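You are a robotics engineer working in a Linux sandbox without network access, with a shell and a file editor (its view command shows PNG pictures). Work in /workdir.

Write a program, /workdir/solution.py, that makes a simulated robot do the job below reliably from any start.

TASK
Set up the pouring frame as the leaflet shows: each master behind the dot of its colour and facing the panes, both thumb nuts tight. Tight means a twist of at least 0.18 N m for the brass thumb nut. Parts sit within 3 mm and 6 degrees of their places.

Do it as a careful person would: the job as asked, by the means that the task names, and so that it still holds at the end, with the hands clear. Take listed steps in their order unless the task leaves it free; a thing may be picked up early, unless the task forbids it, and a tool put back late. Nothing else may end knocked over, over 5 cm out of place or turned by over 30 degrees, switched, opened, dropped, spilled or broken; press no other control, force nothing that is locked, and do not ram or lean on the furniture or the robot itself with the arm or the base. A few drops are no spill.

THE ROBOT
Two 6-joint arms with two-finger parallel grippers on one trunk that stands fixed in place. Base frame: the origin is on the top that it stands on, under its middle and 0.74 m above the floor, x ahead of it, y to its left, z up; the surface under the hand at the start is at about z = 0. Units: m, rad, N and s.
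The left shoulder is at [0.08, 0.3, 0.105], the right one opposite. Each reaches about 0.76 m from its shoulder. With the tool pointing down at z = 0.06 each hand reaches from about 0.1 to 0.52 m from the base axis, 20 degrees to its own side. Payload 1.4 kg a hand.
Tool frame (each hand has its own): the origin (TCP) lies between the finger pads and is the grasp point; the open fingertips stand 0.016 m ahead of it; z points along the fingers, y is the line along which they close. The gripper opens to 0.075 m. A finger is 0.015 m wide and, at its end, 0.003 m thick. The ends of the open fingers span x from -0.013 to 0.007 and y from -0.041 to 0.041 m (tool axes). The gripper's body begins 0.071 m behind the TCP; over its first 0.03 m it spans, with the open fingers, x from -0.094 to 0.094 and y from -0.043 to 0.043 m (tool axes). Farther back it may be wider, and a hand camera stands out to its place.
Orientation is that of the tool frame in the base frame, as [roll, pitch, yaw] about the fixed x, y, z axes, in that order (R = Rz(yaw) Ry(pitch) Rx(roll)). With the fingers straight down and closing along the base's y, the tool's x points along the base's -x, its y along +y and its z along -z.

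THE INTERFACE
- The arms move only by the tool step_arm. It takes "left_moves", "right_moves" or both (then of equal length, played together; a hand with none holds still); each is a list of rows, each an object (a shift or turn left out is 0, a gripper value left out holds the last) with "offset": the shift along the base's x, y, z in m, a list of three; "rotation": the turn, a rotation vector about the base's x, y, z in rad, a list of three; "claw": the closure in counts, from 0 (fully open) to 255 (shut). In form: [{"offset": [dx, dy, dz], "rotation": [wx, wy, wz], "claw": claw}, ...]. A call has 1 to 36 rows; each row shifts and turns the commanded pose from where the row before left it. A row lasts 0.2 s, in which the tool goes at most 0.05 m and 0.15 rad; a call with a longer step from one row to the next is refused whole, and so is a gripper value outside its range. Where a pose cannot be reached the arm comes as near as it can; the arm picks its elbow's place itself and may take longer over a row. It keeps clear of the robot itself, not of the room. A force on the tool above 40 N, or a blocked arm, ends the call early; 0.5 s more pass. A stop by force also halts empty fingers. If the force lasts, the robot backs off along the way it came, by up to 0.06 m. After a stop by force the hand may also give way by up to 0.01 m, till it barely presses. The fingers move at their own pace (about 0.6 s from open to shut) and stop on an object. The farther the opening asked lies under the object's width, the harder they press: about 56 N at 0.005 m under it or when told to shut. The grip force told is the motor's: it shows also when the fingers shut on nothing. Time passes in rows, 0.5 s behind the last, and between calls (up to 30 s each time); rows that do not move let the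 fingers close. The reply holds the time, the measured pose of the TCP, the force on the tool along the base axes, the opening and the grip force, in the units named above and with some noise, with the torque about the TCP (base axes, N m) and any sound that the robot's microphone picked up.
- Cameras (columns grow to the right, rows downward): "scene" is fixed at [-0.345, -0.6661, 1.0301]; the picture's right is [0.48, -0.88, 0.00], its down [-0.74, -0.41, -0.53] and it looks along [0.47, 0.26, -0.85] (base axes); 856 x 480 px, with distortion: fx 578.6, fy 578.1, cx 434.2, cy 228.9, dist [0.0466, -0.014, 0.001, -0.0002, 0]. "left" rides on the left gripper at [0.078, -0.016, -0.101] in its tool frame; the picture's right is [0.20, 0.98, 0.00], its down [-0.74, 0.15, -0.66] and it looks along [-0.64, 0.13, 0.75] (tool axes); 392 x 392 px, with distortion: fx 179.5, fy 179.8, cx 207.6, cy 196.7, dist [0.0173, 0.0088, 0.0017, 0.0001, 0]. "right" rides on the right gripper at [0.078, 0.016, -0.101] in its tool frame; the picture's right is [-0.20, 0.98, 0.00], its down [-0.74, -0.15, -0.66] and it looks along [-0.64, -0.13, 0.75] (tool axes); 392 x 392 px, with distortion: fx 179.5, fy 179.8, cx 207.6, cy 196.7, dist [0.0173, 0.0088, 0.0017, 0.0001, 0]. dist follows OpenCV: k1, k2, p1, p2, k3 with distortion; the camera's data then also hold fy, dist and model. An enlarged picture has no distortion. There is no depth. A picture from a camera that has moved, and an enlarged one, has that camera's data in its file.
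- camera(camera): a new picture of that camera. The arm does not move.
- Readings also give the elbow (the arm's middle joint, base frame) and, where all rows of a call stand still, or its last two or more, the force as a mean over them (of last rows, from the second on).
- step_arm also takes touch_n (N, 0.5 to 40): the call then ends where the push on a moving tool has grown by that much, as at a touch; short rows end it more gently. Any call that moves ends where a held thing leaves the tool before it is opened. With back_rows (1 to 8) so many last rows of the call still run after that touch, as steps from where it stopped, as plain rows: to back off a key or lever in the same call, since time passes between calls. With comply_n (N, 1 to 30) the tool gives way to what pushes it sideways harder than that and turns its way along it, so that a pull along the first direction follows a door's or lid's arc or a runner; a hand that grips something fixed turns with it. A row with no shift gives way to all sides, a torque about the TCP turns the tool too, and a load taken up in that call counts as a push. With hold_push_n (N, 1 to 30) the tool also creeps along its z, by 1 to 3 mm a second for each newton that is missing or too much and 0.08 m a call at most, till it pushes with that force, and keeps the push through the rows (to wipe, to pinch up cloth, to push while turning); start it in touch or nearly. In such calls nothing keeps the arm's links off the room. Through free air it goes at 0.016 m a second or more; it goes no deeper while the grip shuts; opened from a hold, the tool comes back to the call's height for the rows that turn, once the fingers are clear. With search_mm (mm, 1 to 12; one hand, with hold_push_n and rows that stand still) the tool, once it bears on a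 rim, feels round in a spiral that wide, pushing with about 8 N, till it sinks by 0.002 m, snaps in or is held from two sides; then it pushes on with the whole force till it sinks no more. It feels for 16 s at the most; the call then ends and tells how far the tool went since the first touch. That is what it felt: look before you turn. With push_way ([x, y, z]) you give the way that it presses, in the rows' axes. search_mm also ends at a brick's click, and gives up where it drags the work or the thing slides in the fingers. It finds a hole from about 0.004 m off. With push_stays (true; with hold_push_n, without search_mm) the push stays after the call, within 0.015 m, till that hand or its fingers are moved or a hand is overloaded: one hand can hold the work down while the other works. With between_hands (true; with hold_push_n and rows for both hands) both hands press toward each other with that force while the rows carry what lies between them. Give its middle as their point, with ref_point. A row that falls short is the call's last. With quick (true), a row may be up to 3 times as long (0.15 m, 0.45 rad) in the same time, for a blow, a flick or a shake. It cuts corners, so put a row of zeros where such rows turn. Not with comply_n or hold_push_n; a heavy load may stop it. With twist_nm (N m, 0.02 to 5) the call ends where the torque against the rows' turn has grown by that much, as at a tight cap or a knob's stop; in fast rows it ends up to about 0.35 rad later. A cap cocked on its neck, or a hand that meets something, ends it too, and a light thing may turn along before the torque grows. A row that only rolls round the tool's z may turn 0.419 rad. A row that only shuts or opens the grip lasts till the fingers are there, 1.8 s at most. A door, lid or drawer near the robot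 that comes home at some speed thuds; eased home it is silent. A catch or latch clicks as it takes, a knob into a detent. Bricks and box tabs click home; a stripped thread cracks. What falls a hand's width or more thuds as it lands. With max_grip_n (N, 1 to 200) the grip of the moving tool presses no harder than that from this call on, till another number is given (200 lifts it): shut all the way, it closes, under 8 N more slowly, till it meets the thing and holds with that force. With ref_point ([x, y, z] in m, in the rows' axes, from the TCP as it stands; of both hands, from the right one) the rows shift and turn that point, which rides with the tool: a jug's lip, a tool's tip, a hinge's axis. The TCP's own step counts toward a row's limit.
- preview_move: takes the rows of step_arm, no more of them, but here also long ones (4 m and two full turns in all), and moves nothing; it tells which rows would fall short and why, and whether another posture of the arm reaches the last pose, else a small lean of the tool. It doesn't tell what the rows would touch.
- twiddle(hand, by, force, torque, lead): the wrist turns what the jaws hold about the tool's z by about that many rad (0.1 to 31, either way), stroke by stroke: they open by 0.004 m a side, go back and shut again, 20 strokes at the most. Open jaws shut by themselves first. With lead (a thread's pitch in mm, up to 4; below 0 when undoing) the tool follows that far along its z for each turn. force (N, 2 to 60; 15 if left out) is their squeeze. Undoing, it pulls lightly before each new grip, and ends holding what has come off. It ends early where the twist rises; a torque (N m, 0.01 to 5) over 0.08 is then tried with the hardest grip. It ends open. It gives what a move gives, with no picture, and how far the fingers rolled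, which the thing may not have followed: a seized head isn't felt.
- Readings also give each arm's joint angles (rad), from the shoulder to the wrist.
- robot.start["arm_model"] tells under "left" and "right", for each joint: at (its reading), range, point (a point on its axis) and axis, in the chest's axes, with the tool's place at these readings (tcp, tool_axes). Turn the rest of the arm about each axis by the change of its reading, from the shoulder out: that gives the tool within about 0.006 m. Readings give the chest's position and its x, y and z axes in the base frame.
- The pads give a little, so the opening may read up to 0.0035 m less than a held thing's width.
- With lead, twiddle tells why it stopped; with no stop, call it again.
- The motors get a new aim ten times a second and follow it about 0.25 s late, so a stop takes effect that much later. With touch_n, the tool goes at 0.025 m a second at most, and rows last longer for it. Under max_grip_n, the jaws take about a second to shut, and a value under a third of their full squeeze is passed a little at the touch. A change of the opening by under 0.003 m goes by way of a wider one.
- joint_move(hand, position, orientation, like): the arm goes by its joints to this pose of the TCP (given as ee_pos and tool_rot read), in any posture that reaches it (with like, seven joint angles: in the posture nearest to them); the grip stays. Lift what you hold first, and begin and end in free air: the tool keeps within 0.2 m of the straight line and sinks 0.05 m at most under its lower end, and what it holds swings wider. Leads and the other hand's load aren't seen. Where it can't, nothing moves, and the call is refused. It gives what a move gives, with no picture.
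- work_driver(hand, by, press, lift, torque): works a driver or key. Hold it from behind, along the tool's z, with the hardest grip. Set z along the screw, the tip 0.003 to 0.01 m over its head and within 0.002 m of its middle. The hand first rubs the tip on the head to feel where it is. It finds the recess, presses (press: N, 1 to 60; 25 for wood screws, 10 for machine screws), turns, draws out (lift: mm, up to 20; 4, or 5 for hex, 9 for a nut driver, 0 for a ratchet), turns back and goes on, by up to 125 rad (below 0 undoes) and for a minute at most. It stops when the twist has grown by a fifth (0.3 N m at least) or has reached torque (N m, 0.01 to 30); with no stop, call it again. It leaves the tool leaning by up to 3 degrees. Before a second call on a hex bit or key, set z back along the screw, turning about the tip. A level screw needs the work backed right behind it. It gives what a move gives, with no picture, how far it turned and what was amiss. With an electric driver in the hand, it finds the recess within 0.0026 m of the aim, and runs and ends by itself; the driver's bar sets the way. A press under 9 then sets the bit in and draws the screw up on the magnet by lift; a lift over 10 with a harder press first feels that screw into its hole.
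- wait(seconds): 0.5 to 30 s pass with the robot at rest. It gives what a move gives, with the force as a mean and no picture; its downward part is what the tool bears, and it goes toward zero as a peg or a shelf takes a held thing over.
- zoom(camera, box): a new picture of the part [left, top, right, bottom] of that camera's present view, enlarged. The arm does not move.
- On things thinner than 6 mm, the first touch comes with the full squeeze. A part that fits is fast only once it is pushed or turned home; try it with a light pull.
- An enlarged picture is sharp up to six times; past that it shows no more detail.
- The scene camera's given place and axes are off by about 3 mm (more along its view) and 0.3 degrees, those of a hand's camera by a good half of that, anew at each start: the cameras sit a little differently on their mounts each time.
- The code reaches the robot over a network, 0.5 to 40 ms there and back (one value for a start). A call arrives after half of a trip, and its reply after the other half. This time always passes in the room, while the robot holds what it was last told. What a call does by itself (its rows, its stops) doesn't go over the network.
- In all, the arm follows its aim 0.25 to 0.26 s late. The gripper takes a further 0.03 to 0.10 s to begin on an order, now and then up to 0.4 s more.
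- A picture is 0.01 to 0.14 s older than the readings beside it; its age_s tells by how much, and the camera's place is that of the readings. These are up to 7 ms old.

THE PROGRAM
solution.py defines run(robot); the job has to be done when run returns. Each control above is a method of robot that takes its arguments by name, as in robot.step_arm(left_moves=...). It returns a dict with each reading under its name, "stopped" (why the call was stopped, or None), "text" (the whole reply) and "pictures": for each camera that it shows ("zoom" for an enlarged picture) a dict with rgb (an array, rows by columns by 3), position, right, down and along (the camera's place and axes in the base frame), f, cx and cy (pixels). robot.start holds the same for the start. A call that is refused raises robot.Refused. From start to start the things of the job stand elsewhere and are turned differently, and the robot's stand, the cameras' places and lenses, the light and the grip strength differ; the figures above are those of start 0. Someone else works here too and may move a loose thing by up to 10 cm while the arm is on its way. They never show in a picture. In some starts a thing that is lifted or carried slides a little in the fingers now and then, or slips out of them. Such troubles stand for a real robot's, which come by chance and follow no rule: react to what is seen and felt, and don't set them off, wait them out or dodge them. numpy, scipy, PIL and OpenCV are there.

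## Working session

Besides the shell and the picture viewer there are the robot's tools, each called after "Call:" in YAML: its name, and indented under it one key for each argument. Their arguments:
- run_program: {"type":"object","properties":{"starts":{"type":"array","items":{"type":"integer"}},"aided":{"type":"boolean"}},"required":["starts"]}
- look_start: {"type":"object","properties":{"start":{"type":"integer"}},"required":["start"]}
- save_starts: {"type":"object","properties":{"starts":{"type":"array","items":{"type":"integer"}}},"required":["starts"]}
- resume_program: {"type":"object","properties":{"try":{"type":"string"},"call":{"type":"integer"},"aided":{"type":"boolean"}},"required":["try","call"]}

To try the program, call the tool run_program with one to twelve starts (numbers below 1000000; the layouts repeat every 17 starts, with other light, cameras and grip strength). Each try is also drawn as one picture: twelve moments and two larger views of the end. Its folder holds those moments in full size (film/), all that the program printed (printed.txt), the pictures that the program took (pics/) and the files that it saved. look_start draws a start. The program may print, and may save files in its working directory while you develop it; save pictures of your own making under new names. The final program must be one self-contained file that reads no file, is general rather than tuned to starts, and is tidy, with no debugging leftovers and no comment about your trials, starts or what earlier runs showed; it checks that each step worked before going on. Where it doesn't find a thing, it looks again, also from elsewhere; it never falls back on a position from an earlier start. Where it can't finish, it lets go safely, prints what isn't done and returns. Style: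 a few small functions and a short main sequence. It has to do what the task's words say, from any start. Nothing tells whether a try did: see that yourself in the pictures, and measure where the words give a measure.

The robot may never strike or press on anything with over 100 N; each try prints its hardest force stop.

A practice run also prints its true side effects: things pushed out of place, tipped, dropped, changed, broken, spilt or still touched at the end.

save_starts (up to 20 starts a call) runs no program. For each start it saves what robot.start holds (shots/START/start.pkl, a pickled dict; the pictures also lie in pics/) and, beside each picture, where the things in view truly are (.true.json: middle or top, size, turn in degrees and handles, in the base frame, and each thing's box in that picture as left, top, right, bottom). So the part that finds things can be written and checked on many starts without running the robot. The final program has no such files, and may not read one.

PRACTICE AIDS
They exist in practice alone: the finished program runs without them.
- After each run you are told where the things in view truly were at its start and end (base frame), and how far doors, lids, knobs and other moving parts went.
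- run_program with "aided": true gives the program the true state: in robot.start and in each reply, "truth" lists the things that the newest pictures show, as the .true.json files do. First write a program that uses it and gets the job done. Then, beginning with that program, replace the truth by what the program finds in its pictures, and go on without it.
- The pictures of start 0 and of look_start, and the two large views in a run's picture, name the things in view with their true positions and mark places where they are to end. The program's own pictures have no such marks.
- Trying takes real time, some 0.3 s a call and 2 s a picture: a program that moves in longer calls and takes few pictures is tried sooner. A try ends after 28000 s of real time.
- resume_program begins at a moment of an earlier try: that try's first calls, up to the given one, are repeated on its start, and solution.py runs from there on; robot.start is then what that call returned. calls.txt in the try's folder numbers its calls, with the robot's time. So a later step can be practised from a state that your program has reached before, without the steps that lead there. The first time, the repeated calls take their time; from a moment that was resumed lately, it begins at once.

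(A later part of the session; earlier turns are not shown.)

```bash
cd /workdir; cat dev/i_find.py
```

```text
# ---------------------------------------------------------------- finding things

CELL = 3 * MM
GROUND = np.mgrid[-0.03:0.64:CELL, -0.88:0.58:CELL, 0:1].transpose(1, 2, 3, 0)[:, :, 0]
MIDDLE = np.array([0.24, 0.0, 0.0])
SURVEY = [np.array([x, y, 0]) for y in (-0.02, -0.3, -0.58, 0.24, 0.48) for x in (0.42, 0.17)]
TABLE_TINT, WOOD, BLUE, GREY = (0, 0, -0.2), (0.32, -0.16, 0.15), (-0.46, 0.62, -0.7), (0.14, 0.15, -0.25)
SLAB_TINTS = {"frame": GREY, "plate": BLUE, "master board": WOOD, "divider board": WOOD, "pane board": WOOD}
DOT_TINTS = {"silver": (0.16, 0.11, 0.5), "gold": (0.33, -0.6, 0.15), "copper": (0.63, -0.32, 0), "teal": (-0.65, 0.07, 0)}
MASTER_TINTS = {"silver": (0.17, 0.03, 0), "gold": (0.36, -0.93, 0), "copper": (0.74, -0.57, 0), "teal": (-0.6, 0.03, 0)}


def tints(rgb):
    """Red and blue against green, and lightness, as logarithms."""
    red, green, blue = np.moveaxis(np.log(rgb.astype(np.float32) + 8), -1, 0)
    return np.stack([red - green, blue - green, (red + green + blue) / 3], -1)


def table_tints(view, eye):
    """The picture's tints, with the green table's as zero."""
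    tint = tints(view.rgb)
    uv = view.pixels(act(inv(eye), GROUND))
    seen = view.read(tint, uv)[view.inside(uv)]
    green = seen[(seen[:, 0] < -0.03) & (seen[:, 0] + seen[:, 1] < -0.17) & (seen[:, 2] > 4.2)]
    return tint - (np.median(green, 0) if len(green) > 500 else np.float32([-0.13, -0.13, 5]))


def from_above(view, eye, tint, colours, z):
    """A map of where the colours show at that height."""
    uv = view.pixels(act(inv(eye), GROUND + UP * z))
    alike = np.max([np.exp(-0.5 * (((tint - colour) / (0.12, 0.12, 0.6)) ** 2).sum(-1)) for colour in colours], 0)
    return view.read(np.minimum(2 * alike, 1).astype(np.float32), uv) * view.inside(uv)


def slab_guesses(view, eye, tint, thing):
    """Places where a rectangle of the thing's size and colour shows; for the frame, with its row of dots."""
    half = thing.shape.solids[0].points.max(0)
    slab = from_above(view, eye, tint, [SLAB_TINTS[thing.name]], half[2])
    dots = from_above(view, eye, tint, [DOT_TINTS[name] for name in ("gold", "copper", "teal")], half[2])
    table = from_above(view, eye, tint, [TABLE_TINT], 0)
    patch, yaws, scores = np.mgrid[-48:49, -48:49].transpose(1, 2, 0) * CELL, np.arange(-90, 90, 4) * DEG, []
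    for yaw in yaws:
        local = np.abs(patch @ turn(UP * yaw)[:2, :2])
        beyond = (local - half[:2]).max(-1)
        inner, rim = beyond < 0, (beyond > 3 * MM) & (beyond < 15 * MM)
        scores.append(cv2.filter2D(slab, -1, inner / inner.sum() - rim / rim.sum(), borderType=cv2.BORDER_CONSTANT))
        scores[-1] *= cv2.filter2D(table, -1, rim / rim.sum()) > 0.55
        if thing.name == "frame":
            spots = np.hypot(local[..., 0] + DOTS * MM, np.abs(local[..., 1] - 50 * MM) - 25 * MM) < 5 * MM
            scores[-1] *= np.minimum(cv2.filter2D(dots, -1, 8 * spots / spots.sum()), 1.5)
    best = np.max(scores, 0)
    peaks = np.argwhere((best == cv2.dilate(best, np.ones((21, 21)))) & (best > 0.25))
    return [flat(*GROUND[i, j, :2], yaws[np.argmax([s[i, j] for s in scores])])
            for i, j in sorted(peaks, key=lambda ij: -best[tuple(ij)])[:3]]


def shows_colour_of(name, tint):
    """Which pixels have about the colour of that part."""
    red, blue, light = np.moveaxis(tint, -1, 0)
    if name in ("silver", "divider"):
        return (red > 0.07) & (blue > -0.05) & (blue < 0.35) & (light > -0.8)
    if name == "teal":
        return (red < -0.3) & (blue < 0.3)
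    if name == "copper":
        return (red > 0.5) & (blue < -0.3)
    return (blue < -0.4) & (red > 0.05) & (red < -0.9 * blue)


def colour_patches(room, view, eye, tint, part):
    """A map of where the part's colour shows, other than on known parts; for a lost part, where it stands out."""
    patches = shows_colour_of(part.name, tint)
    if part.near is not None:
        patches &= norm((tints(view.rgb) - tints(cv2.medianBlur(view.rgb, 41))) * (1, 1, 0.6), axis=2) > 0.13
    patches = cv2.dilate(patches.astype(np.uint8), np.ones((3, 3)))
    for thing in room.others():
        points = act(inv(eye) @ thing.pose, thing.shape.points)
        if thing.sure and thing.name not in (*SLAB_TINTS, "pane") and points[:, 2].min() > 0.05:
            hull = cv2.convexHull(view.pixels(points).round().astype(np.int32))
            cv2.polylines(cv2.fillConvexPoly(patches, hull, 0), [hull], True, 0, 4)
    return patches


def part_guesses(room, view, eye, tint, part):
    """Places where a small patch of the part's colour shows on the table or the plate; for a lost part, on any slab."""
    _, _, stats, centres = cv2.connectedComponentsWithStats(colour_patches(room, view, eye, tint, part))
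    green, guesses = from_above(view, eye, tint, [TABLE_TINT], 0) > 0.9, []
    for ray, area in zip(view.rays(centres[1:]) @ eye[:3, :3].T, stats[1:, 4]):
        depth = (8 * MM - eye[2, 3]) / min(ray[2], -0.01)
        spot = eye[:3, 3] + ray * depth
        if not 8 * MM < np.sqrt(area) * depth / view.f < 55 * MM:
            continue
        if part.near is None and any(t.name != "plate" for t in room.slabs_under(spot, 5 * MM)):
            continue
        if room.slabs_under(spot, 30 * MM) or green[norm(GROUND - spot, axis=2) < 40 * MM].sum() * CELL ** 2 > 0.0029:
            guesses += [flat(*(spot + ray * floor / ray[2])[:2], 0, floor) for floor in room.floors(spot)]
    return guesses if part.near is None else sorted(guesses, key=lambda guess: norm(guess[:3, 3] - part.near))[:12]


def is_on_table(room, T):
    """Whether that place lies within the outline of the large green patches seen so far."""
    green = cv2.morphologyEx((room.green > 0).astype(np.uint8), cv2.MORPH_OPEN, np.ones((7, 7)))
    patches = cv2.findContours(green, cv2.RETR_EXTERNAL, cv2.CHAIN_APPROX_SIMPLE)[0]
    large = [patch for patch in patches if cv2.contourArea(patch) * CELL ** 2 > 0.025]
    i, j = (T[:2, 3] - GROUND[0, 0, :2]) / CELL
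    return bool(large) and cv2.pointPolygonTest(cv2.convexHull(np.vstack(large)), (j, i), False) > 0


def credit(view, eye, thing, T):
    """How far to believe a match: less where much of the thing is out of sight, or where a part lacks its colour."""
    C, bare = inv(eye) @ T, copy.copy(view)
    uv, bare.screens = view.samples(thing.shape, C)[1], []
    seen = view.inside(view.pixels(act(C, thing.shape.skin))).mean() * len(uv) / (len(bare.samples(thing.shape, C)[1]) + 1)
    if thing.name in SLAB_TINTS or not len(uv):
        return min(1, 1.5 * seen)
    coloured = cv2.dilate(shows_colour_of(thing.name, table_tints(view, eye)).astype(np.float32), np.ones((7, 7)))
    return min(1, 1.5 * seen, 2 * view.read(coloured, uv[None]).mean())


def stances(thing, guess):
    """The ways in which a thing may lie at a guessed place, in groups of like poses; a lost part may lean on something."""
    spot = guess[:3, 3]
    if thing.name in SLAB_TINTS:
        return [swung(guess, spot, UP, half + np.array([0, -2.5, 2.5, -5, 5])) for half in (0, 180)]
    tilts = {*thing.kind.rests, 50} if thing.kind.round else thing.kind.rests
    groups = [[(tilt, 0)] for tilt in sorted(tilts) if thing.near is not None or tilt <= 90]
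    if thing.near is not None:
        groups += [[(tilt, 0) for tilt in (28, 68, 145)]] if thing.kind.round else [
            [(tilt, roll) for tilt in (45, 68, 90, 115)] for roll in (0, 45, 90, 135)]
    return [[T for tilt, roll in group
             for T in swung(thing.shape.resting(*spot, tilt, roll), spot, UP, range(0, 360, 12) if tilt % 180 or not thing.kind.round else [0])]
            for group in groups]


def recognise(room, camera, guess, things):
    """Enlarges a guessed place, tries each thing there, the plainest ways first, and takes note of the best match."""
    ways = sorted([(thing, starts) for thing in things for starts in stances(thing, guess)], key=lambda way: len(way[1]))
    view, tries = camera.view(np.vstack([act(T, thing.shape.points) for thing, starts in ways for T in starts]), 15 * MM), []
    for thing, starts in ways if view else ():
        upright, shape = tilt_of(starts[0]) < 20 * DEG, thing.shape.joined(room.riders(thing))
        if len(starts) <= 5 or max((met for met, _, _ in tries), default=0) < (SURE if thing.near is None else 0.9):
            doubt = lying_doubt(shape, starts[0], 4, 8) + seen_from(camera.pose, starts[0], camera.doubt) / 2
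            reach = 15 * MM if thing.name in SLAB_TINTS else max(shape.length / 2.6, 9 * MM)
            T, _, met = match(camera, shape, starts, doubt if upright else loose_doubt(shape, 7, 6), reach,
                              room.screens(thing, starts[0]), [view])
            tries.append((met * credit(view, camera.eye, thing, T), thing.name, level(T, guess[2, 3]) if upright else T))
    if tries:
        take_note(room, *max(tries, key=lambda attempt: attempt[0]))


def take_note(room, met, name, T):
    """Keeps a match where it betters what is known; two boards can't be in one place."""
    rivals = [t for t in room.named(name) if t.holder is None]
    close = [t for t in room.others() if norm((t.pose - T)[:2, 3]) < (55 if name in BOARDS else 15) * MM]
    thing = min([t for t in rivals if t in close] or rivals, key=lambda t: t.met)
    clashes = [t for t in close if t is not thing and t.holder is None and (t.name in BOARDS) == (name in BOARDS) and t.name != "plate"]
    if met > max(thing.met, LIKELY, *(t.met for t in clashes)):
        for other in clashes:
            other.lose()
        thing.put(T)
        thing.met = met


def scan(room, camera, wanted):
    """Searches one wide picture for the wanted things that are not yet sure."""
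    view, eye = camera.view(), camera.eye
    tint = table_tints(view, eye)
    room.green += (from_above(view, eye, tint, [TABLE_TINT], 0) > 0.9) - from_above(view, eye, tint, [WOOD], 0).round()
    for thing in [t for t in wanted if t.name in SLAB_TINTS and not t.sure]:
        for guess in slab_guesses(view, eye, tint, thing):
            taken = any(t.met > 0.9 and t.name != "plate" for t in room.slabs_under(guess[:3, 3], 5 * MM))
            if not taken and (thing is room.frame or is_on_table(room, guess)):
                recognise(room, camera, guess, [thing])
    parts = list({t.name: t for t in wanted if t.name not in SLAB_TINTS and not t.sure}.values())
    for guess in part_guesses(room, view, eye, tint, parts[0]) if parts else ():
        if not all(t.sure for t in wanted) and is_on_table(room, guess):
            recognise(room, camera, guess, parts)


def lookouts(room, arm, points, ways=(-UP,)):
    """Joint angles, well clear of everything, at which the hand camera sees the points past the fingers; the best first."""
    points = np.atleast_2d(points)
    bearing = np.arctan2(*(points.mean(0) - BASES[arm.name])[1::-1])
    q = np.random.default_rng(0).uniform([bearing - 1, -0.9, 0.6, 0.4, -1, -1.8], [bearing + 1, 1.0, 2.2, 1.35, 1, 1.8], (20000, 6))
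    T = arm.truth.tool(q)
    eye = T @ arm.mount
    seen, ray = act(inv(eye), points), points.mean(0) - eye[:, :3, 3]
    far, hidden = norm(ray, axis=1), (np.abs(seen[..., :2] / seen[..., 2:] - (0, -0.6)) > (0.95, 0.42)).any(2).mean(1)
    cost = 4 * (1 - seen.mean(1) @ unit((0, -0.4, 1)) / far) + 3 * (1 - np.inner(ray, ways).max(1) / far)
    cost += 20 * (far - 0.36) ** 2 + hidden
    order = [k for k in cost.argsort() if T[k, 2, 3] > 0.17 and leeway(q[k]) > 0.15][:500]
    gaps, behind = room.gaps(arm, q[order], FULLY_OPEN)
    return q[order][(gaps.min(1) > 0.03) & (behind < -0.02)]


def examine(room, part):
    """Measures a fallen part from four sides, as it may lean on something; forgets it where that doesn't bear it out."""
    shape, arm, T, mets = part.shape, room.nearest_arm(part.pose[:3, 3]), part.pose, []
    doubt = loose_doubt(shape, 9, 7)
    for side in ((1, 0), (-1, 0), (0, 1), (0, -1)):
        middle = act(T, shape.middle)
        travel(room, arm, lookouts(room, arm, middle, [unit((*side, -1.7))])[0])
        swings = swung(T, middle, T[:3, 1], (0, -12, 12, -24, 24) if len(mets) < 2 else (0,))
        seen, info, met = match(arm, shape, swings, doubt, 12 * MM, room.screens(part))
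        if met > SEEN:
            T, doubt = seen, inv(inv(doubt) + info) + loose_doubt(shape, 2, 1.2)
        mets.append(met)
    low = act(T, shape.points)[:, 2].min()
    drop = min((low - floor for floor in room.floors(act(T, shape.middle))), key=abs)
    part.met = float(sorted(mets)[-2] > LIKELY and low > -6 * MM)
    part.put(shift(z=-drop if abs(drop) < 3 * MM else max(-low, 0)) @ T if part.met else None)


def find(room, wanted):
    """Looks for things from one place after another, first near where they were lost, till all are sure."""
    near = wanted[0].near
    spots = SURVEY if near is None else sorted(SURVEY + [near] + [near + 0.1 * unit(MIDDLE - near)], key=lambda spot: norm(spot - near))
    for rank, spot in itertools.product((0, 25), spots):
        if all(t.met >= (LIKELY if rank else SURE) for t in wanted):
            break
        arm, seats = room.nearest_arm(spot), [t.seat for t in wanted]
        for q in lookouts(room, arm, spot)[rank:rank + 1]:
            travel(room, arm, q)
            scan(room, arm, wanted)
        if rank:
            scan(room, room.scene, wanted)
        for thing, seat in zip(wanted, seats):
            if thing.known and thing.fallen and thing.seat is not seat:
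                examine(room, thing)


def is_seen_from_above(room, arm, part):
    """Looks from up to four sides whether a part is where it should be."""
    for q in lookouts(room, arm, part.pose[:3, 3])[:80:20]:
        travel(room, arm, q)
        if is_seen(room, arm, part, 5 * MM):
            return True
    return False


def watch_load(room, arm, thing):
    """Measures with the other hand how a part held over the thing has slid, which the holding hand sees poorly."""
    sight(room, arm, thing)
    part, other, hand = arm.load, room.other_arm(arm), inv(thing.pose) @ arm.pose
    ways, anchor, best = [unit(side * arm.pose[:3, 1] - 0.5 * UP) for side in (1, -1)], part.anchor, 0.65
    for q in lookouts(room, other, act(part.pose, part.shape.middle) - 0.04 * UP, ways)[:12:3]:
        move(room, other, q)
        if is_sighted(room, other, thing):
            pinch, guess = thing.pose @ hand @ PINCH, thing.pose @ hand @ anchor
            doubt = seen_from(pinch, guess, spread((0.7, 4, 0.4), (4, 0.8, 4)) + part.slack * part.rescued)
            swings = [T for step in np.outer((0, -5 * MM, 5 * MM), np.cross(pinch[:3, 1], UP))
                      for T in swung(shift(*step) @ guess, pinch[:3, 3], pinch[:3, 1], range(-12, 13, 2))]
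            T, _, met = match(other, part.shape, swings, doubt, 0, room.screens(part) + arm.screens(),
                              [other.view(act(guess, part.shape.points), 20 * MM)])
            if met > best:
                best = met
                part.put(in_plane(pinch, guess, T) @ anchor, arm)
        if best > 0.85:
            break
    park(room, [other])


def is_in_a_haunt(room, part):
    """Looks whether a lost part has stayed in, or slid into, a place on its board or on the frame."""
    while part.haunts:
        place = part.haunts.pop()
        if place.holder:
            part.put(place.seat, place.holder)
            if is_seen_from_above(room, room.nearest_arm(part.pose[:3, 3]), part):
                return True
            part.put(None)
    return False


def check_frame(room):
    """Looks whether the masters, and the formers without one, still stand in the frame."""
    for part in room.things[::-1]:
        if part.holder is room.frame and part.name in ("former", *MASTERS):
            bare = room.is_free(Place(room.frame, shift(z=13 * MM) @ part.anchor, 0.0))
            if bare and not is_seen_from_above(room, room.nearest_arm(part.pose[:3, 3]), part):
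                part.lose()


def find_lost(room):
    """Finds anew the frame and the boards that are in doubt, and the parts that are lost; gives what it looked for."""
    lost = [thing for thing in room.things if thing.holder is None and thing.met < LIKELY]
    for thing in lost:
        if not isinstance(thing, Part) or not is_in_a_haunt(room, thing) and thing.kind.rests:
            find(room, [thing])
    return lost


def look_again(room):
    """Finds what is lost; where a part may have fallen on the open frame, also what it has knocked out."""
    lost = [thing for thing in find_lost(room) if thing.near is not None and (not thing.known or thing.fallen)]
    if room.named("plate")[0].holder is None and any(room.frame in room.slabs_under(thing.near, 0.06) for thing in lost):
        check_frame(room)
        find_lost(room)


def calibrate(room, arm):
    """Sights the frame in several postures, as unlike as can be."""
    frame, corners = room.frame, act(room.frame.anchor, FRAME.boxes[0])
    taken = [lookouts(room, arm, corners)[0]]
    while len(arm.truth.sightings) < 6 and len(taken) < 12:
        travel(room, arm, taken[-1])
        if not arm.truth.sightings:
            anchor, frame.met = frame.anchor, 0.0
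            scan(room, arm, [frame])
            if frame.met:
                arm.truth.learn(arm.q, anchor @ inv(frame.pose) @ arm.pose, spread(4, 25))
            frame.put(anchor)
        is_sighted(room, arm, frame)
        choices = lookouts(room, arm, corners)[:80]
        taken.append(choices[norm((choices[:, None] - taken) * (2, 2, 2, 2, 1.5, 0.7), axis=2).min(1).argmax()])
    frame.met = 1.0


def recentre(room):
    """Corrects the frame's place so that, measured from it, the arms stand where they are known to."""
    left, right = (arm.truth.stand[:3, 3] for arm in room.arms)
    change = shift(BASES["left"][0]) @ inv(flat(*(left + right)[:2] / 2, np.arctan2(*(left - right)[:2] * (-1, 1))))
    room.frame.put(change @ room.frame.anchor)
    for arm in room.arms:
        arm.truth.sightings = [(q, change @ T, weight) for q, T, weight in arm.truth.sightings]
        arm.truth.refit()


def colours_on(room, thing, patches, colours):
    """Which of the four colours each of four patches on the thing has; turns the thing about where only that fits."""
    arm = room.nearest_arm(thing.pose[:3, 3])
    for q in lookouts(room, arm, act(thing.pose, thing.shape.boxes[0]))[:40:5]:
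        travel(room, arm, q)
        view = is_sighted(room, arm, thing) and arm.view(act(thing.pose, thing.shape.points), 30 * MM)
        for half in (np.eye(4), flat(0, 0, np.pi)) if view else ():
            uv = view.pixels(act(inv(arm.eye) @ thing.pose @ half, patches))
            seen = np.median(view.read(table_tints(view, arm.eye), uv), 1)
            unlike = norm((seen[:, None] - list(colours.values())) * (1, 0.6, 0.1), axis=2)
            order = linear_sum_assignment(unlike)[1]
            if unlike[range(4), order].max() < 0.3:
                thing.put(thing.anchor @ half)
                return [list(colours)[k] for k in order]
    thing.mistrust()
    raise Trouble("the colours on the %s are not clear" % thing.name)


def get_bearings(room):
    """Finds the frame, and measures the arms and the fixed camera against it."""
    scan(room, room.scene, [room.frame])
    find(room, [room.frame])
    if not room.frame.known:
        raise Trouble("the frame is not found")
    for arm in room.arms[::-1]:
        calibrate(room, arm)
    recentre(room)
    T, _, met = match(room.scene, FRAME, [room.frame.anchor], spread((0.3, 0.3, 1), (10, 10, 0.5)), 25 * MM)
    if met > LIKELY:
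        room.scene.wide.T = room.frame.anchor @ inv(level(T)) @ room.scene.pose


def survey(room):
    """Finds the other things, and the colours of the frame's dots and of the masters."""
    find(room, [t for t in room.things if t.holder is None])
    for board in BOARDS:
        if not room.named(board)[0].known:
            raise Trouble("the %s is not found" % board)
    room.back = max(act(t.pose, t.shape.points)[:, 0].max() for t in room.others() if t.name in SLAB_TINTS) + 0.02
    room.dots = colours_on(room, room.frame, np.array([ring(3, DECK, DOTS, y) for y in CELLS]), DOT_TINTS)
    board, seats = room.named("master board")[0], [room.named(name)[0].seat for name in MASTERS]
    hoops = np.array([act(seat, slab(disc(10.4, 28.7), 0.7)) for seat in seats])
    for name, seat in zip(colours_on(room, board, hoops, MASTER_TINTS), seats):
        room.named(name)[0].lodge(seat, board)
```

```bash
cd /workdir; cat dev/e_arm.py dev/f_sight.py
```

```text
# ---------------------------------------------------------------- cameras and arms

MOUNTS = {"left": pose(turn([-0.59938, -0.48795, 1.30454]), (0.07772, -0.016, -0.10148)),
          "right": pose(turn([-0.51501, -0.63291, 1.69051]), (0.07733, 0.01608, -0.1011))}
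FULLY_OPEN = 0.075


class Camera:
    """The fixed camera."""

    doubt = spread(0.3, 3)

    def __init__(self, robot, name):
        self.robot, self.name, self.wide = robot, name, View(robot.start["pictures"][name])

    @property
    def pose(self):
        return self.wide.T

    @property
    def eye(self):
        return self.pose

    def screens(self):
        return []

    def view(self, points=None, margin=0.0):
        """A new picture, enlarged round the points (base frame); None where they are out of sight."""
        size = np.array(self.wide.rgb.shape[1::-1])
        low, high = np.zeros(2), size
        if points is not None:
            points = act(inv(self.eye), points)
            uv, scale = self.wide.pixels(points), self.wide.f / np.median(norm(points, axis=1))
            low, high = np.maximum(uv.min(0) - margin * scale, 0), np.minimum(uv.max(0) + margin * scale, size)
            if (high - low).min() < 4:
                return None
            half = np.minimum(np.maximum(high - low, size * max(1 / 6, scale * MM / 4)), size) / 2
            middle = np.clip((low + high) / 2, half, size - half)
            low, high = middle - half, middle + half
        reply = self.robot.zoom(camera=self.name, box=[int(round(v)) for v in (*low, *high)])
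        return View(reply["pictures"]["zoom"])


class Arm(Camera):
    """One arm with its hand camera. Its pose is the tool's true pose, as far as that is known."""

    known = sure = True

    def __init__(self, robot, name):
        super().__init__(robot, name)
        self.truth, self.mount, self.load, self.mishaps = Calibration(BASES[name]), MOUNTS[name], None, []
        self.note(robot.start)
        self.aim, self.fell_short = self.read, False

    @property
    def pose(self):
        return self.truth.tool(self.q)

    @property
    def eye(self):
        return self.pose @ self.mount

    @property
    def doubt(self):
        count = len(self.truth.sightings)
        return spread(4, 15) if count == 0 else spread(1.5, 8) if count < 4 else spread(0.4, 3)

    def screens(self):
        return [(FINGER, self.pose @ np.diag([1, s, 1, 1]) @ shift(y=self.width / 2)) for s in (1, -1)]

    def note(self, reply):
        turned = Rotation.from_euler("xyz", reply[self.name + "_tool_rot"]).as_matrix()
        self.read = pose(turned, reply[self.name + "_ee_pos"] - BASES[self.name])
        self.q, self.width, self.reply = inverse(self.read), reply[self.name + "_gripper_width"], reply

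    def send(self, rows, **options):
        """Plays the rows; False where a call ended early."""
        for k in range(0, len(rows), 36):
            try:
                self.note(self.robot.step_arm(**{self.name + "_moves": rows[k:k + 36]}, **options))
            except self.robot.Refused as refusal:
                self.aim = self.read
                raise Trouble("a move was refused (%s)" % refusal)
            self.fell_short = any("out of reach" in key for key in self.reply)
            if self.reply["stopped"] or self.fell_short:
                self.aim = self.read
                break
        if self.load and (self.width < 1.5 * MM or "left the tool" in (self.reply["stopped"] or "")):
            part, self.load = self.load, None
            part.lose()
            raise Trouble("the %s slipped out of the fingers" % part.name)
        return not (self.reply["stopped"] or self.fell_short)

    def follow(self, path, pace=0.04, trust=1.0, **options):
        """Goes through the joint angles, in straight lines; trust is the share of the last miss to make up for."""
        poses = [nudge(self.aim, trust * offset(self.aim, self.read)), *forward(np.atleast_2d(path))[0]]
        steps = offset(np.array(poses[:-1]), np.array(poses[1:]))
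        lengths = np.maximum(norm(steps[:, :3], axis=1) / (2.6 * pace), norm(steps[:, 3:], axis=1) / pace) + 1e-6
        ends = np.r_[0, np.cumsum(lengths)]
        t = np.linspace(0, 1, int(ends[-1] * 1.25) + 2)
        marks = np.interp(t - 0.25 * np.sin(2 * np.pi * t) / (2 * np.pi), ends / ends[-1], np.arange(len(ends)))
        legs = np.minimum(marks.astype(int), len(steps) - 1)
        stops = [nudge(poses[k], (m - k) * steps[k]) for m, k in zip(marks, legs)]
        self.aim = stops[-1]
        return self.send([{"offset": (B - A)[:3, 3].tolist(), "rotation": turn_vector(B[:3, :3] @ A[:3, :3].T).tolist()}
                          for A, B in zip(stops, stops[1:])], **options)

    def glide(self, T, pace=0.02, trust=0.6, **options):
        return self.follow(self.truth.joints(T), pace, trust, **options)

    def settle(self, T, tolerance=1 * MM):
        """Goes straight to T and corrects until the tool is there; a posture that is not reached is shunned for a while."""
        first = 0.6 if norm(offset(self.aim, self.read)[3:]) < 3 * MM else 1.0
        for trust in (first, 0.7, 0.6, 0.5, 0.5, 0.4, 0.4, 0.4, 0.3, 0.3):
            self.glide(T, trust=trust)
            miss = offset(T, self.pose)
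            if norm(miss[3:]) < tolerance and norm(miss[:3]) < tolerance * 8:
                break
        arrived = norm(miss[3:]) < tolerance + 2 * MM
        self.mishaps += [self.truth.joints(T)] * (not arrived)
        return arrived

    def set_jaws(self, width):
        self.send([{"claw": int(round(255 * np.clip(1 - width / FULLY_OPEN, 0, 1)))}])

    def shut_on(self, width):
        """Shuts the fingers; tells whether they hold something of that width."""
        self.set_jaws(0)
        return max(width - 5 * MM, 1.5 * MM) < self.width < width + 3 * MM


# ---------------------------------------------------------------- looking

SURE, LIKELY, SEEN = 0.8, 0.68, 0.55


class Thing:
    """Its seat is its last measured pose on its holder (a thing, an arm, or None for the table), its anchor the
    seat that it should have, met how well it matched when it was found, and near where it was lost from view."""

    def __init__(self, name, shape):
        self.name, self.shape, self.met = name, shape, 0.0
        self.holder = self.seat = self.anchor = self.near = None

    @property
    def known(self):
        return self.seat is not None and (self.holder is None or self.holder.known)

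    @property
    def sure(self):
        return self.holder.sure if self.holder else self.met >= SURE

    @property
    def fallen(self):
        return self.holder is None and tilt_of(self.seat) > 20 * DEG

    @property
    def ground(self):
        return np.eye(4) if self.holder is None else self.holder.pose

    @property
    def pose(self):
        return self.ground @ self.seat

    def put(self, seat, holder=None):
        self.holder, self.seat, self.anchor = holder, seat, seat

    def seen_at(self, T):
        self.seat = inv(self.ground) @ T

    def mistrust(self):
        self.near, self.met = act(self.pose, self.shape.middle) * (1, 1, 0), 0.0

    def lose(self):
        self.mistrust()
        self.put(None)


class Part(Thing):
    """home: its place on a board, if it has one; haunts: the places into which it may have slid when it is lost;
    rescued: whether it lay on its side when it was last picked."""

    def __init__(self, name):
        super().__init__(name, KINDS[name].shape)
        self.kind, self.home, self.haunts, self.slack = KINDS[name], None, [], None
        self.rescued = self.tight = False

    @property
    def approaches(self):
        return self.kind.turns if self.fallen else self.kind.approaches

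    @property
    def grips(self):
        return self.kind.rescues if self.fallen else self.kind.grips

    def turns_for(self, place):
        askew = self.rescued if isinstance(self.holder, Arm) else self.fallen
        return self.kind.drops if askew and place.holder else self.kind.turns

    def stands_true(self):
        """Whether it was seen upright and right down in its place, and facing the right way."""
        miss = offset(self.anchor, self.seat)
        return norm(miss[:2]) < 4.5 * DEG and (self.kind.round or abs(miss[2]) < 4 * DEG) and miss[5] < 1.7 * MM

    def lodge(self, seat, board):
        self.home = Place(board, seat, 11 * MM)
        self.put(seat, board)


class Place(Thing):
    """A seat for a part; sink is how far the part goes in there."""

    def __init__(self, holder, seat, sink):
        super().__init__("place", None)
        self.put(seat, holder)
        self.sink = sink


def seen_from(A, B, doubt):
    """A covariance of the pose A as one of the pose B, where both are one body."""
    J = adjoint(inv(B) @ A)
    return J @ doubt @ J.T


def lying_doubt(shape, T, degrees, millimetres):
    """Covariance of a pose on the table, from the doubts in roll, tilt and heading and in the place of its middle."""
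    degrees = (0.7, 0.7, degrees) if tilt_of(T) < 20 * DEG else (1, 1.5 * degrees, 2 * degrees)
    return seen_from(pose(turn(UP * yaw_of(T)), act(T, shape.middle)), T, spread(degrees, (millimetres, millimetres, 1.2)))


def loose_doubt(shape, degrees, millimetres):
    """Covariance of a pose that may be off in any way."""
    return seen_from(shift(*shape.middle), np.eye(4), spread(degrees, millimetres))


def match(camera, shape, guesses, doubt, reach=0.0, screens=(), views=None):
    """Fits a shape near the best of the guessed poses in a new picture: (pose, information, share of its edges met)."""
    eye = camera.eye
    views = [v for v in views or [camera.view(act(guesses[0], shape.points), reach + 4 * MM)] if v]
    if not views:
        return guesses[0], np.zeros((6, 6)), 0.0
    for view in views:
        view.screens = [(s, inv(eye) @ T, 1 * MM) for s, T in camera.screens() + list(screens)
                        if view.overlaps(act(inv(eye) @ T, s.points))]
    starts = [inv(eye) @ guess for guess in guesses]
    trials = [slide_into_place(views[0], shape, starts, reach, doubt)] if reach else zip(starts, starts)
    fits = [fit_edges(views, shape, C, expected, doubt) for expected, C in trials]
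    if reach and 0.4 < fits[0][2] < 0.9:
        C = slide_into_place(views[0], shape, [fits[0][0]], 0.7 * reach, doubt)[1]
        fits.append(fit_edges(views, shape, C, trials[0][0], doubt))
    C, info, met = max(fits, key=lambda fit: fit[2])
    return eye @ C, info, met


def find_mount(arm, views):
    """Finds how the camera sits on the hand from the outline of the open fingers."""
    C, doubt = inv(MOUNTS[arm.name]), seen_from(MOUNTS[arm.name], np.eye(4), spread(0.15, 1.7))
    slid = slide_into_place(views[0], OPEN_FINGERS, [C], 5 * MM, doubt)[1]
    C, _, met = fit_edges(views, OPEN_FINGERS, slid, C, doubt)
    if met > 0.5:
        arm.mount = inv(C)


def is_sighted(room, arm, thing, again=False):
    """Measures the frame or a board from this hand. As they lie flat and stay put, that also teaches the arm its errors."""
    astray = spread((0, 0, 0.15), (1, 1, 0)) if thing is room.frame else spread((0, 0, 1.5), (7, 7, 0))
    guess, doubt = thing.anchor, seen_from(arm.pose, thing.anchor, arm.doubt) + astray
    if again:
        guess, doubt = thing.pose, seen_from(arm.pose, thing.pose, spread(0.25, 1.2))
    sizes = np.sqrt(np.diag(doubt))
    swings = np.array((0,) if sizes[2] < DEG else (0, -0.75, 0.75, -1.5, 1.5)) * sizes[2] / DEG
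    T, info, met = match(arm, thing.shape.joined(room.riders(thing)), swung(guess, guess[:3, 3], UP, swings),
                         doubt, 2.5 * sizes[3:].max(), room.screens(thing))
    if met > SEEN:
        C = inv(arm.eye) @ T
        tool = thing.anchor @ inv(C) @ inv(arm.mount)
        arm.truth.learn(arm.q, tool, seen_from(thing.anchor, tool, inv(info + inv(spread(20, 100))) + astray))
        thing.seen_at(arm.eye @ C)
    if met > SURE and thing is not room.frame:
        thing.anchor, thing.met = level(thing.pose), met
    return met > SEEN


def sight(room, arm, thing):
    if not is_sighted(room, arm, thing):
        thing.mistrust()
        raise Trouble("the %s is not where it was seen" % thing.name)


def is_seen(room, arm, part, reach):
    """Measures a part where it should be; False where it is not seen there."""
    if part.holder and not is_sighted(room, arm, part.holder):
        return False
    guess, doubt = part.ground @ part.anchor, part.kind.play
    if part.holder:
        reach = 4 * MM * (part.name in MASTERS)
    else:
        doubt = lying_doubt(part.shape, guess, 3, reach / MM)
    T, _, met = match(arm, part.shape, [guess] + [part.pose] * part.rescued, doubt, reach, room.screens(part))
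    if met < (SURE if part.fallen and part.kind.round else SEEN):
        return False
    part.seen_at(T)
    if part.holder is None:
        part.anchor = T if part.fallen else level(T, guess[2, 3])
    return True


def locate(room, arm, part, again):
    """Measures a part that is to be picked. On a board, the board tells its place and the grip tells if it is there."""
    if part.holder:
        if not (again and is_sighted(room, arm, part.holder, again)):
            sight(room, arm, part.holder)
        part.seat = part.anchor
    elif not is_seen(room, arm, part, (5 if again or part.fallen else 20) * MM):
        part.lose()
        raise Trouble("the %s is not where it was seen" % part.name)


def locate_load(room, arm):
    """Measures how the part sits between the fingers; where it fits poorly, searches for how it has slid."""
    part = arm.load
    guess, pinch, screens = arm.pose @ part.anchor, arm.pose @ PINCH, room.screens(part)
    views = [arm.view(act(guess, part.shape.points), 8 * MM)]
    T, _, met = match(arm, part.shape, [guess], seen_from(pinch, guess, part.slack), 0, screens, views)
    if 0 < met < 0.75 and part.shape is not PANE:
        doubt = seen_from(pinch, guess, spread((0.7, 6, 0.5), (5, 0.4, 5)) + part.slack)
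        swings = swung(guess, pinch[:3, 3], pinch[:3, 1], (0, -4, 4, -8, 8, -13, 13))
        slid, _, better = match(arm, part.shape, swings, doubt, 10 * MM, screens, views)
        if better > max(met + 0.12, SURE):
            T, met, part.anchor = slid, better, inv(arm.pose) @ slid
    if met > 0.45:
        part.seen_at(T)


def in_plane(pinch, A, B):
    """The slide between the pads that comes nearest to taking a part from the pose A to the pose B."""
    return nudge(PINCH, offset(pinch, B @ inv(A) @ pinch) * (0, 1, 0, 1, 0, 1)) @ inv(PINCH)


def height_error(room, arm, part):
    """How far a part on the frame is seen above where it should be."""
    guess = part.ground @ part.anchor
    T, _, met = match(arm, part.shape, [guess], spread(1, (0.5, 0.5, 3)), 6 * MM, room.screens(part))
    return (T - guess)[2, 3] if met > 0.5 else np.inf
```

```bash
cd /workdir; cat dev/b_vision.py; cat dev/mkdrop.py; cat dev/z_util.py; cat dev/y_aid.py
```

```text
# ---------------------------------------------------------------- pictures

class View:
    """An undistorted picture. Poses named C are in its camera's axes."""

    def __init__(self, picture):
        self.rgb, self.f = picture["rgb"], picture["f"]
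        self.centre = np.array([picture["cx"], picture["cy"]])
        u, _, v = np.linalg.svd(np.column_stack([picture["right"], picture["down"], picture["along"]]))
        self.T = pose(u @ v, picture["position"])
        self.tone = cv2.GaussianBlur(np.sqrt(self.rgb.astype(np.float32) / 255 + 0.02), (0, 0), 0.8)
        self.screens = []

    def pixels(self, points):
        return self.centre + self.f * points[..., :2] / np.maximum(points[..., 2:], 1e-3)

    def rays(self, uv):
        return np.concatenate([(uv - self.centre) / self.f, np.ones_like(uv[..., :1])], -1)

    def inside(self, uv):
        return ((uv > 3) & (uv < np.array(self.rgb.shape[1::-1]) - 4)).all(-1)

    def overlaps(self, points):
        uv = self.pixels(points)
        return (uv.max(0) > 0).all() and (uv.min(0) < self.rgb.shape[1::-1]).all()

    def read(self, image, uv):
        uv = uv.astype(np.float32)
        return cv2.remap(image, uv[..., 0], uv[..., 1], cv2.INTER_LINEAR, borderMode=cv2.BORDER_REPLICATE)

    def samples(self, shape, C, step=5):
        """Points along the visible edges of a shape: (points, their pixels, the edges' normals there)."""
        eye = inv(C)[:3, 3]
        E = np.vstack([shape.lines] + [s.seen_edges(eye) for s in shape.solids])
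        a, b = act(C, E[:, :3]), act(C, E[:, 3:])
        length = np.minimum(norm(self.pixels(a) - self.pixels(b), axis=1), 2000)
        ends = np.r_[0, np.cumsum(length)]
        t = np.arange(step / 2, ends[-1], step)
        k = np.searchsorted(ends, t, "right") - 1
        along = E[k, 3:] - E[k, :3]
        points = E[k, :3] + ((t - ends[k]) / length[k])[:, None] * along
        keep = self.inside(self.pixels(act(C, points))) & (act(C, points)[:, 2] > 0.02)
        points, along = points[keep], along[keep]
        for other, D, grow in [(shape, C, -0.4 * MM)] + self.screens:
            for block in other.hiders:
                keep = ~block.hides(act(inv(D) @ C, points), inv(D)[:3, 3], grow)
                points, along = points[keep], along[keep]
        uv = self.pixels(act(C, points))
        d = self.pixels(act(C, points + 1e-3 * along)) - uv
        return points, uv, d[:, ::-1] * [1, -1] / (norm(d, axis=1)[:, None] + 1e-12)

    def nearest_edges(self, uv, normals, reach):
        """How far along each normal the likeliest edge lies, and how strong it is."""
        t = np.arange(-reach - 1, reach + 1.01, 0.5)
        line = uv[:, None] + t[None, :, None] * normals[:, None]
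        beside = (normals[:, ::-1] * [1, -1])[:, None]
        profile = sum(self.read(self.tone, line + k * beside) for k in (-1, 0, 1)) / 3
        slope, t = norm(profile[:, 2:] - profile[:, :-2], axis=2), t[2:-2]
        before, here, after = slope[:, :-2], slope[:, 1:-1], slope[:, 2:]
        merit = np.where((here >= after) & (here > before), np.sqrt(here) * np.exp(-0.5 * (t / (0.6 * reach)) ** 2), 0)
        k = np.arange(len(uv)), merit.argmax(1)
        bend = np.minimum(before[k] - 2 * here[k] + after[k], -1e-9)
        found = merit[k] > 0
        return np.where(found, t[k[1]] + 0.25 * (before[k] - after[k]) / bend, 0), here[k] * found


def pixel_rates(view, C, points, directions):
    """How fast each point's pixel moves in its direction as C is nudged."""
    Q = act(C, points)
    g = np.c_[directions, -(directions * Q[:, :2]).sum(1) / Q[:, 2]] * (view.f / Q[:, 2:]) @ C[:3, :3]
    return np.c_[np.cross(points, g), g]


def slide_into_place(view, shape, starts, reach, doubt):
    """Slides each start pose over the picture by up to reach (m); gives the best start and its likeliest slid pose."""
    reach = reach * view.f / norm(act(starts[0], shape.middle))
    k = max(1.0, reach / 25)
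    small = cv2.resize(view.tone, None, fx=1 / k, fy=1 / k, interpolation=cv2.INTER_AREA)
    gx, gy, r = cv2.Sobel(small, -1, 1, 0) / 8, cv2.Sobel(small, -1, 0, 1) / 8, int(reach / k) + 1
    maps = []
    for a in np.arange(8) * np.pi / 8:
        across = norm(gx * np.cos(a) + gy * np.sin(a), axis=2)
        lengthwise = norm(gy * np.cos(a) - gx * np.sin(a), axis=2)
        maps.append(np.pad(cv2.GaussianBlur(np.tanh((across - lengthwise) / 0.02).astype(np.float32), (0, 0), 1), r + 2))
    start, best, most = starts[0], starts[0], -1.0
    for C in starts:
        points, uv, normals = view.samples(shape, C, 3 * k)
        if len(points) < 8:
            continue
        score = np.zeros((2 * r + 1, 2 * r + 1), np.float32)
        sectors = np.round(np.arctan2(normals[:, 1], normals[:, 0]) * 8 / np.pi).astype(int) % 8
        for (x, y), sector in zip(((uv + 0.5) / k).astype(int) + 2, sectors):
            score += maps[sector][y:y + 2 * r + 1, x:x + 2 * r + 1]
        if score.max() / np.sqrt(len(uv)) > most:
            most = score.max() / np.sqrt(len(uv))
            y, x = np.unravel_index(score.argmax(), score.shape)
            start, best, middle = C, C, points.mean(0)
            goal = view.pixels(act(C, middle)) + k * np.array([x - r, y - r])
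            for _ in range(3):
                J = pixel_rates(view, best, np.array([middle, middle]), np.eye(2))
                best = nudge(best, doubt @ J.T @ np.linalg.solve(J @ doubt @ J.T, goal - view.pixels(act(best, middle))))
    return start, best


def fit_edges(views, shape, C, expected, doubt, reaches=(8, 6, 4, 3, 2.5, 2)):
    """Refines C on the edges, given an expected pose and its covariance: (C, information, share of edges met).

    In that share, the edges across a long thing count as much as those along it."""
    prior = inv(doubt)
    for reach in reaches:
        matches = []
        for view in views:
            points, uv, normals = view.samples(shape, C)
            if len(points):
                along, strength = view.nearest_edges(uv, normals, reach)
                matches.append((view, points, uv + along[:, None] * normals, normals, np.clip(strength / 0.03, 0, 1)))
        if sum(len(m[1]) for m in matches) < 12:
            return C, np.zeros((6, 6)), 0.0
        for _ in range(3):
            info, pull, met = np.zeros((6, 6)), -prior @ offset(expected, C), []
            for view, points, found, normals, trust in matches:
                miss = ((found - view.pixels(act(C, points))) * normals).sum(1)
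                J = pixel_rates(view, C, points, normals)
                weight = 0.5 * trust * (trust > 0.25) / (1 + (miss / (0.25 * reach)) ** 2)
                info += J.T @ (J * weight[:, None])
                pull += J.T @ (weight * miss)
                met.append((trust > 0.25) & (np.abs(miss) < 1.0))
            C = nudge(C, np.linalg.solve(info + prior, pull))
    normals = np.vstack([m[3] for m in matches])
    shares = (normals @ np.linalg.eigh(normals.T @ normals)[1]) ** 2 + 0.02
    return C, info, (np.concatenate(met) @ shares / shares.sum(0)).mean()
import pickle,sys
F=dict(drop={'former':[1,2,4],'nut':[1,2]},skip=['gold','silver','copper','teal','divider','pane'])
M=lambda *n: dict(drop={k:[1] for k in n},skip=['divider','pane','plate','nut'])
D=dict(drop={'divider':[1,2,3],'plate':[1]},skip=['pane','nut'])
P={0:F,3:F,6:dict(F,undo=1),1:M('silver','gold','teal'),4:M('gold','copper','teal'),7:M('silver','copper','teal'),9:M('silver','gold','copper'),10:M('silver','gold','copper','teal'),2:D,5:D,8:D,11:D}
L=[(list(map(float,pickle.load(open(f'shots/{s}/start.pkl','rb'))['pictures']['scene']['position'])),p) for s,p in P.items()]
open('dev/y_drop.py','w').write('\nPLANS=%r\n'%L+'''PLAN, CARRIES, RNG, GONE, SEEN_PARTS = {}, {}, np.random.default_rng(int(time.time() * 1e3) % 10**9), [], []
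_put_in, _run2, _tighten, _open, _find = put_in, run, tighten, open_steps, find
def put_in(room, arm, place):
    part = arm.load
    if PLAN and part not in SEEN_PARTS:
        SEEN_PARTS.append(part); CARRIES[part.name] = CARRIES.get(part.name, 0) + 1
        if CARRIES[part.name] in PLAN['drop'].get(part.name, []):
            turned = best_turn(room, arm, part, place.pose, part.kind.turns, inv(part.seat), place.sink + 0.008, arm.width + LET_GO)
            path, pace = room.route(arm, room.clear_above(arm, place.pose @ turned @ inv(part.seat), place.sink + 0.02, arm.width))
            k = max(2, int(len(path) * RNG.uniform(0.1, 0.9)))
            arm.follow(path[:k], pace[:k])
            log('!! DEV DROP', part.name, (part.pose[:3, 3] * 1e3).round(), 't', LAST.get('time_s'))
            arm.robot.step_arm(**{arm.name + '_moves': [{'claw': int(255 * (1 - (arm.width + .012) / .075))}]})
            arm.set_jaws(0)
    return _put_in(room, arm, place)
def open_steps(room):
    if not PLAN: return _open(room)
    steps = [(n, [p for p in ps if not any(g == n and abs(y - p.seat[1, 3]) < .003 or g == 'former' and n in MASTERS and abs(y - p.seat[1, 3]) < .003 for g, y in GONE)]) for n, ps in _open(room) if n not in PLAN['skip']]
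    return [s for s in steps if s[1]] if LAST['time_s'] < 3000 else []
def find(room, wanted):
    global SURVEY
    keep = SURVEY
    if PLAN and wanted[0].near is not None: SURVEY = sorted(keep, key=lambda s: norm(s - wanted[0].near))[:2]
    try: _find(room, wanted)
    finally: SURVEY = keep
_assemble = assemble
def assemble(room):
    global ATTEMPTS
    if not PLAN: return _assemble(room)
    n, last = 0, None
    while open_steps(room):
        name, places = open_steps(room)[0]
        n, last = (n + 1 if last == (name, len(places)) else 0), (name, len(places))
        try:
            if n > 5: raise Trouble('too many moves')
            for attempt in range(5):
                try:
                    if attempt: empty_hands(room); look_again(room)
                    fit_next(room); break
                except Trouble as e:
                    if attempt == 4 or attempt and ('not found' in str(e) or 'no hand' in str(e)): raise
                    for a in room.arms: a.mishaps.append(a.q)
        except Trouble as e:
            name, places = open_steps(room)[0] if open_steps(room) else (name, places)
            log('!! GAVE UP', name, e); GONE.append((name, places[0].seat[1, 3]))
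            if name == 'plate': PLAN['skip'].append('nut')
            try: empty_hands(room)
            except Trouble: set_down(room)
            for t in room.named(name):
                if t.holder is None and (not t.known or t.fallen): t.met, t.name = 0.9, 'junk'; break
        for a in room.arms: a.mishaps.clear()
def tighten(room, nut):
    if PLAN and ('undo' not in PLAN or nut.holder is not room.frame): return
    _tighten(room, nut)
    if PLAN:
        arm, tools = widest_stroke(room, nut)
        for twist in (0.18, 0.24, 0.3, 0.4):
            arm.settle(shift(z=20 * MM) @ nut.pose @ tools[-1]); sight(room, arm, room.frame)
            r = stroke(arm, nut, tools[::-1][:4], 0.006, twist); log('!! UNDO', twist, r and r / DEG)
            if r is None: break
        let_go(arm, arm.width)
def run(robot):
    for key, plan in PLANS:
        if norm(np.array(key) - robot.start['pictures']['scene']['position']) < 2e-4: PLAN.update(plan)
    log('PLAN', PLAN)
    _run2(robot)
''')


import pickle, time, os
np.set_printoptions(precision=2, suppress=True, linewidth=200)
LOG = open('log.txt', 'w')
def log(*a): print(*a, file=LOG, flush=True)
def dm(x): return np.r_[x[:3] / DEG, x[3:] / MM]
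def overlay(view, shape, C, scale=1):
    im = cv2.resize(np.ascontiguousarray(view.rgb[:, :, ::-1]), None, fx=scale, fy=scale, interpolation=cv2.INTER_CUBIC)
    p, uv, n = view.samples(shape, C)
    if len(p):
        a, s = view.nearest_edges(uv, n, 3)
        for u, ok in zip(uv, (abs(a) < 1.2) & (s > 0.0075)):
            cv2.circle(im, tuple(((u + .5) * scale * 4 - 2).round().astype(int)), 3, (0, 255, 0) if ok else (0, 0, 255), -1, cv2.LINE_AA, 2)
    return im
def truth_pose(t, turn_=90):
    return flat(t['centre'][0], t['centre'][1], np.radians(t['yaw'] + turn_), t['foot_top_z'][0])
def jpath(a, b):
    return np.linspace(a, b, int(np.abs(a - b).max() / 0.05) + 2)[1:]

import json
NAMES={'sprue former':'former','band master':'gold','signet master':'silver','stone master':'copper','heart master':'teal','aluminium divider':'divider','clear pane':'pane','top plate':'plate','thumb nut':'nut'}
NAME = lambda shape: [k for k, v in list(globals().items()) + list(MASTERS.items()) if isinstance(v, Shape) and v.lines is shape.lines][0]
DUMP = open('matches.pkl', 'wb')
_match, NPIC, LAST, ROOM = match, [0], {}, []
def match(camera, shape, guesses, doubt, reach=0.0, screens=(), views=None):
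    views = views or [camera.view(act(guesses[0], shape.points), reach + 4 * MM)]
    T, info, met = _match(camera, shape, guesses, doubt, reach, screens, views)
    name = NAME(shape)
    NPIC[0] += 1
    log('   #%d' % NPIC[0], camera.name, name, 'met %.2f' % met, dm(offset(guesses[0], T)).round(1) if len(guesses) < 9 else 'tilt %.0f' % (tilt_of(T) / DEG), 'at', (act(T, shape.middle) * 1e3).round())
    if met < .45 and len(guesses) > 9: return T, info, met
    if views[0]: pickle.dump((name, cv2.imencode('.png', views[0].rgb)[1], views[0].f, views[0].centre, camera.eye, np.array(guesses), doubt, reach, [b.points for b in shape.solids], [(NAME(a), b) for a, b, _ in views[0].screens], T, met, NPIC[0]), DUMP); DUMP.flush()
    if views[0]: cv2.imwrite('m%03d.jpg' % NPIC[0], overlay(views[0], shape, inv(camera.eye) @ T))
    return T, info, met
def traced(f, show=lambda *a: '', before=None):
    def g(*a, **k):
        if before: log(before(*a))
        try: r = f(*a, **k)
        except Trouble as e:
            if not hasattr(e, 'logged'): e.logged = 1; log('!! TROUBLE', e, 'in', f.__name__, 't', LAST.get('time_s'))
            raise
        s = show(r, *a)
        if s: log(' ', f.__name__, s)
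        return r
    return g
_glide, MISSES = Arm.glide, []
def glide(self, T, *a, **k):
    r = _glide(self, T, *a, **k); MISSES.append('%+.1f' % ((self.pose - T)[2, 3] * 1e3)); return r
Arm.glide, _settle = glide, Arm.settle
def settle(self, *a): MISSES.clear(); return _settle(self, *a)
Arm.settle = traced(settle, lambda r, a, T, *_: '%s t=%.0f miss %s dz %s' % (r, a.reply['time_s'], dm(np.r_[offset(T, a.pose)[:3], (a.pose - T)[:3, 3]]).round(1), ' '.join(MISSES)))
Arm.set_jaws = traced(Arm.set_jaws, lambda r, a, w: '%.1f -> %.1f f=%.0f' % (w * 1e3, a.width * 1e3, a.reply[a.name + '_gripper_force']))
_follow = Arm.follow
def follow(self, path, pace=0.04, trust=1.0, **o):
    r = _follow(self, path, pace, trust, **o)
    if trust == 0 and self.load: log('    push', 'lag', (self.read - self.aim)[:3, 3] * 1e3, 'on frame', dm(offset(ROOM[0].frame.pose, self.load.pose))[3:])
    if 'twist_nm' in o: log('    twist', o, r, self.reply[self.name + '_torque'])
    return r
Arm.follow = follow
def truth_line(room, part):
    tr = LAST.get('truth') or []
    for t in tr:
        if 'pouring frame' == t['name']: LAST['frame'] = truth_pose(t)
    tr = [t for t in tr if any(k in t['name'] and n == part.name for k, n in NAMES.items())]
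    if not tr or 'frame' not in LAST: return ''
    top = act(part.pose, part.shape.points)[:, 2]
    mine = act(inv(room.frame.pose) @ part.pose, (part.shape.points.min(0) + part.shape.points.max(0)) / 2)
    t = min(tr, key=lambda t: norm(act(inv(LAST['frame']), t['centre']) - mine))
    return '%s true-believed %s tilt %d span %.0f/%.1f at %s' % (part.name, (act(inv(LAST['frame']), t['centre']) - mine) * 1e3, t['tilt'], np.ptp(t['foot_top_z']) * 1e3, np.ptp(top) * 1e3, (mine * 1e3).round())
locate_load = traced(locate_load, lambda r, room, arm: truth_line(room, arm.load))
watch_load = traced(watch_load, lambda r, room, arm, thing: 't %s' % LAST.get('time_s'), lambda *a: '  watch t %s' % LAST.get('time_s'))
confirm = traced(confirm, lambda r, room, arm, part: (truth_line(room, part) or part.name + ' ok') + ' mytilt %.1f' % (tilt_of(part.seat) / DEG))
pick = traced(pick, before=lambda room, arm, part, grip: '== %s %s %s lean %.0f w %.0f at %s t %s' % (part.name, part.pose[:3, 3], arm.name, np.degrees(np.arccos(-grip[0][2, 2])), grip[1] * 1e3, (act(grip[0], PINCH[:3, 3]) * 1e3).round(), LAST.get('time_s')))
put_in = traced(put_in, before=lambda room, arm, place: '  put_in %s %s' % (place.holder and place.holder.name, place.seat[:3, 3] * 1e3))
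stroke = traced(stroke, lambda r, arm, nut, tools, *a: '%s n=%d lean %.0f ended %s t %s' % (arm.name, len(tools), np.degrees(np.arccos(-tools[0][2, 2])), r and round(np.degrees(r)), LAST.get('time_s')))
height_error = traced(height_error, lambda r, room, arm, part: '%.1f %s' % (r * 1e3, truth_line(room, part)))
examine = traced(examine, lambda r, room, part: '%s met %.0f ' % (part.name, part.met) + (truth_line(room, part) + ' mytilt %.0f' % (tilt_of(part.pose) / DEG) if part.known else ''), lambda *a: '  examine t %s' % LAST.get('time_s'))
check_frame = traced(check_frame, lambda r, room: str([t.name for t in room.things if not t.known]), lambda *a: '  check_frame')
detour = traced(detour, lambda r, *a: 'cost %.0f tilt %.0f at %s' % (r[0].min(), tilt_of(r[1].pose) / DEG, (r[1].pose[:3, 3] * 1e3).round()))
fit_next, tighten, empty_hands, move = traced(fit_next), traced(tighten, before=lambda *a: '== tighten'), traced(empty_hands), traced(move)
def save(room, tag):
    st = dict(things=[(t.name, t.met, None if t.holder is None else (t.holder.name), t.seat, t.anchor) for t in room.things], back=room.back, dots=room.dots,
              arms=[(a.truth.sightings, a.truth.x, a.mount, a.aim) for a in room.arms])
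    pickle.dump(st, open(f'state_{tag}.pkl', 'wb'))
def found(room):
    for t in room.things:
        if not t.holder and (t.near is not None or not LAST.get('surveyed')): log('  found', t.name, '%.2f' % t.met, None if t.seat is None else ((act(t.pose, t.shape.middle) * 1e3).round(), round(tilt_of(t.pose) / DEG)))
    LAST['surveyed'] = 1
    return 't %s' % LAST.get('time_s')
survey = traced(survey, lambda r, room: (save(room, 'survey'), log('DOTS', room.dots), found(room))[2])
look_again = traced(look_again, lambda r, room: found(room))
class Watch:
    def __init__(s, r): s.r, s.start, s.Refused = r, r.start, r.Refused
    def __getattr__(s, n):
        def f(**k):
            r = getattr(s.r, n)(**k)
            LAST.update({k: r[k] for k in ('time_s', 'truth') if r.get(k)})
            for t in r.get('truth') or []:
                if t['tilt'] > 12 and not any(a.load for a in ROOM[0].arms) and LAST.get(t['name']) != t['centre']:
                    LAST[t['name']] = t['centre']; log('  TRUTH', t['name'], t['centre'], t['tilt'], t['yaw'])
            if r.get('stopped'): log('  STOP', r['stopped'])
            odd = {k: v for k, v in r.items() if n == 'step_arm' and not k.startswith(('left_', 'right_', 'chest')) and 'joints allow' not in k and k not in ('text', 'pictures', 'truth', 'time_s', 'stopped')}
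            if odd: log('  NOTE', str(odd)[:200])
            return r
        return f
_run, _Room = run, Room.__init__
def _init(self, robot): _Room(self, robot); ROOM.append(self)
Room.__init__ = _init
def run(robot):
    _run(Watch(robot)); save(ROOM[0], 'end'); log('END', LAST.get('time_s'))
```

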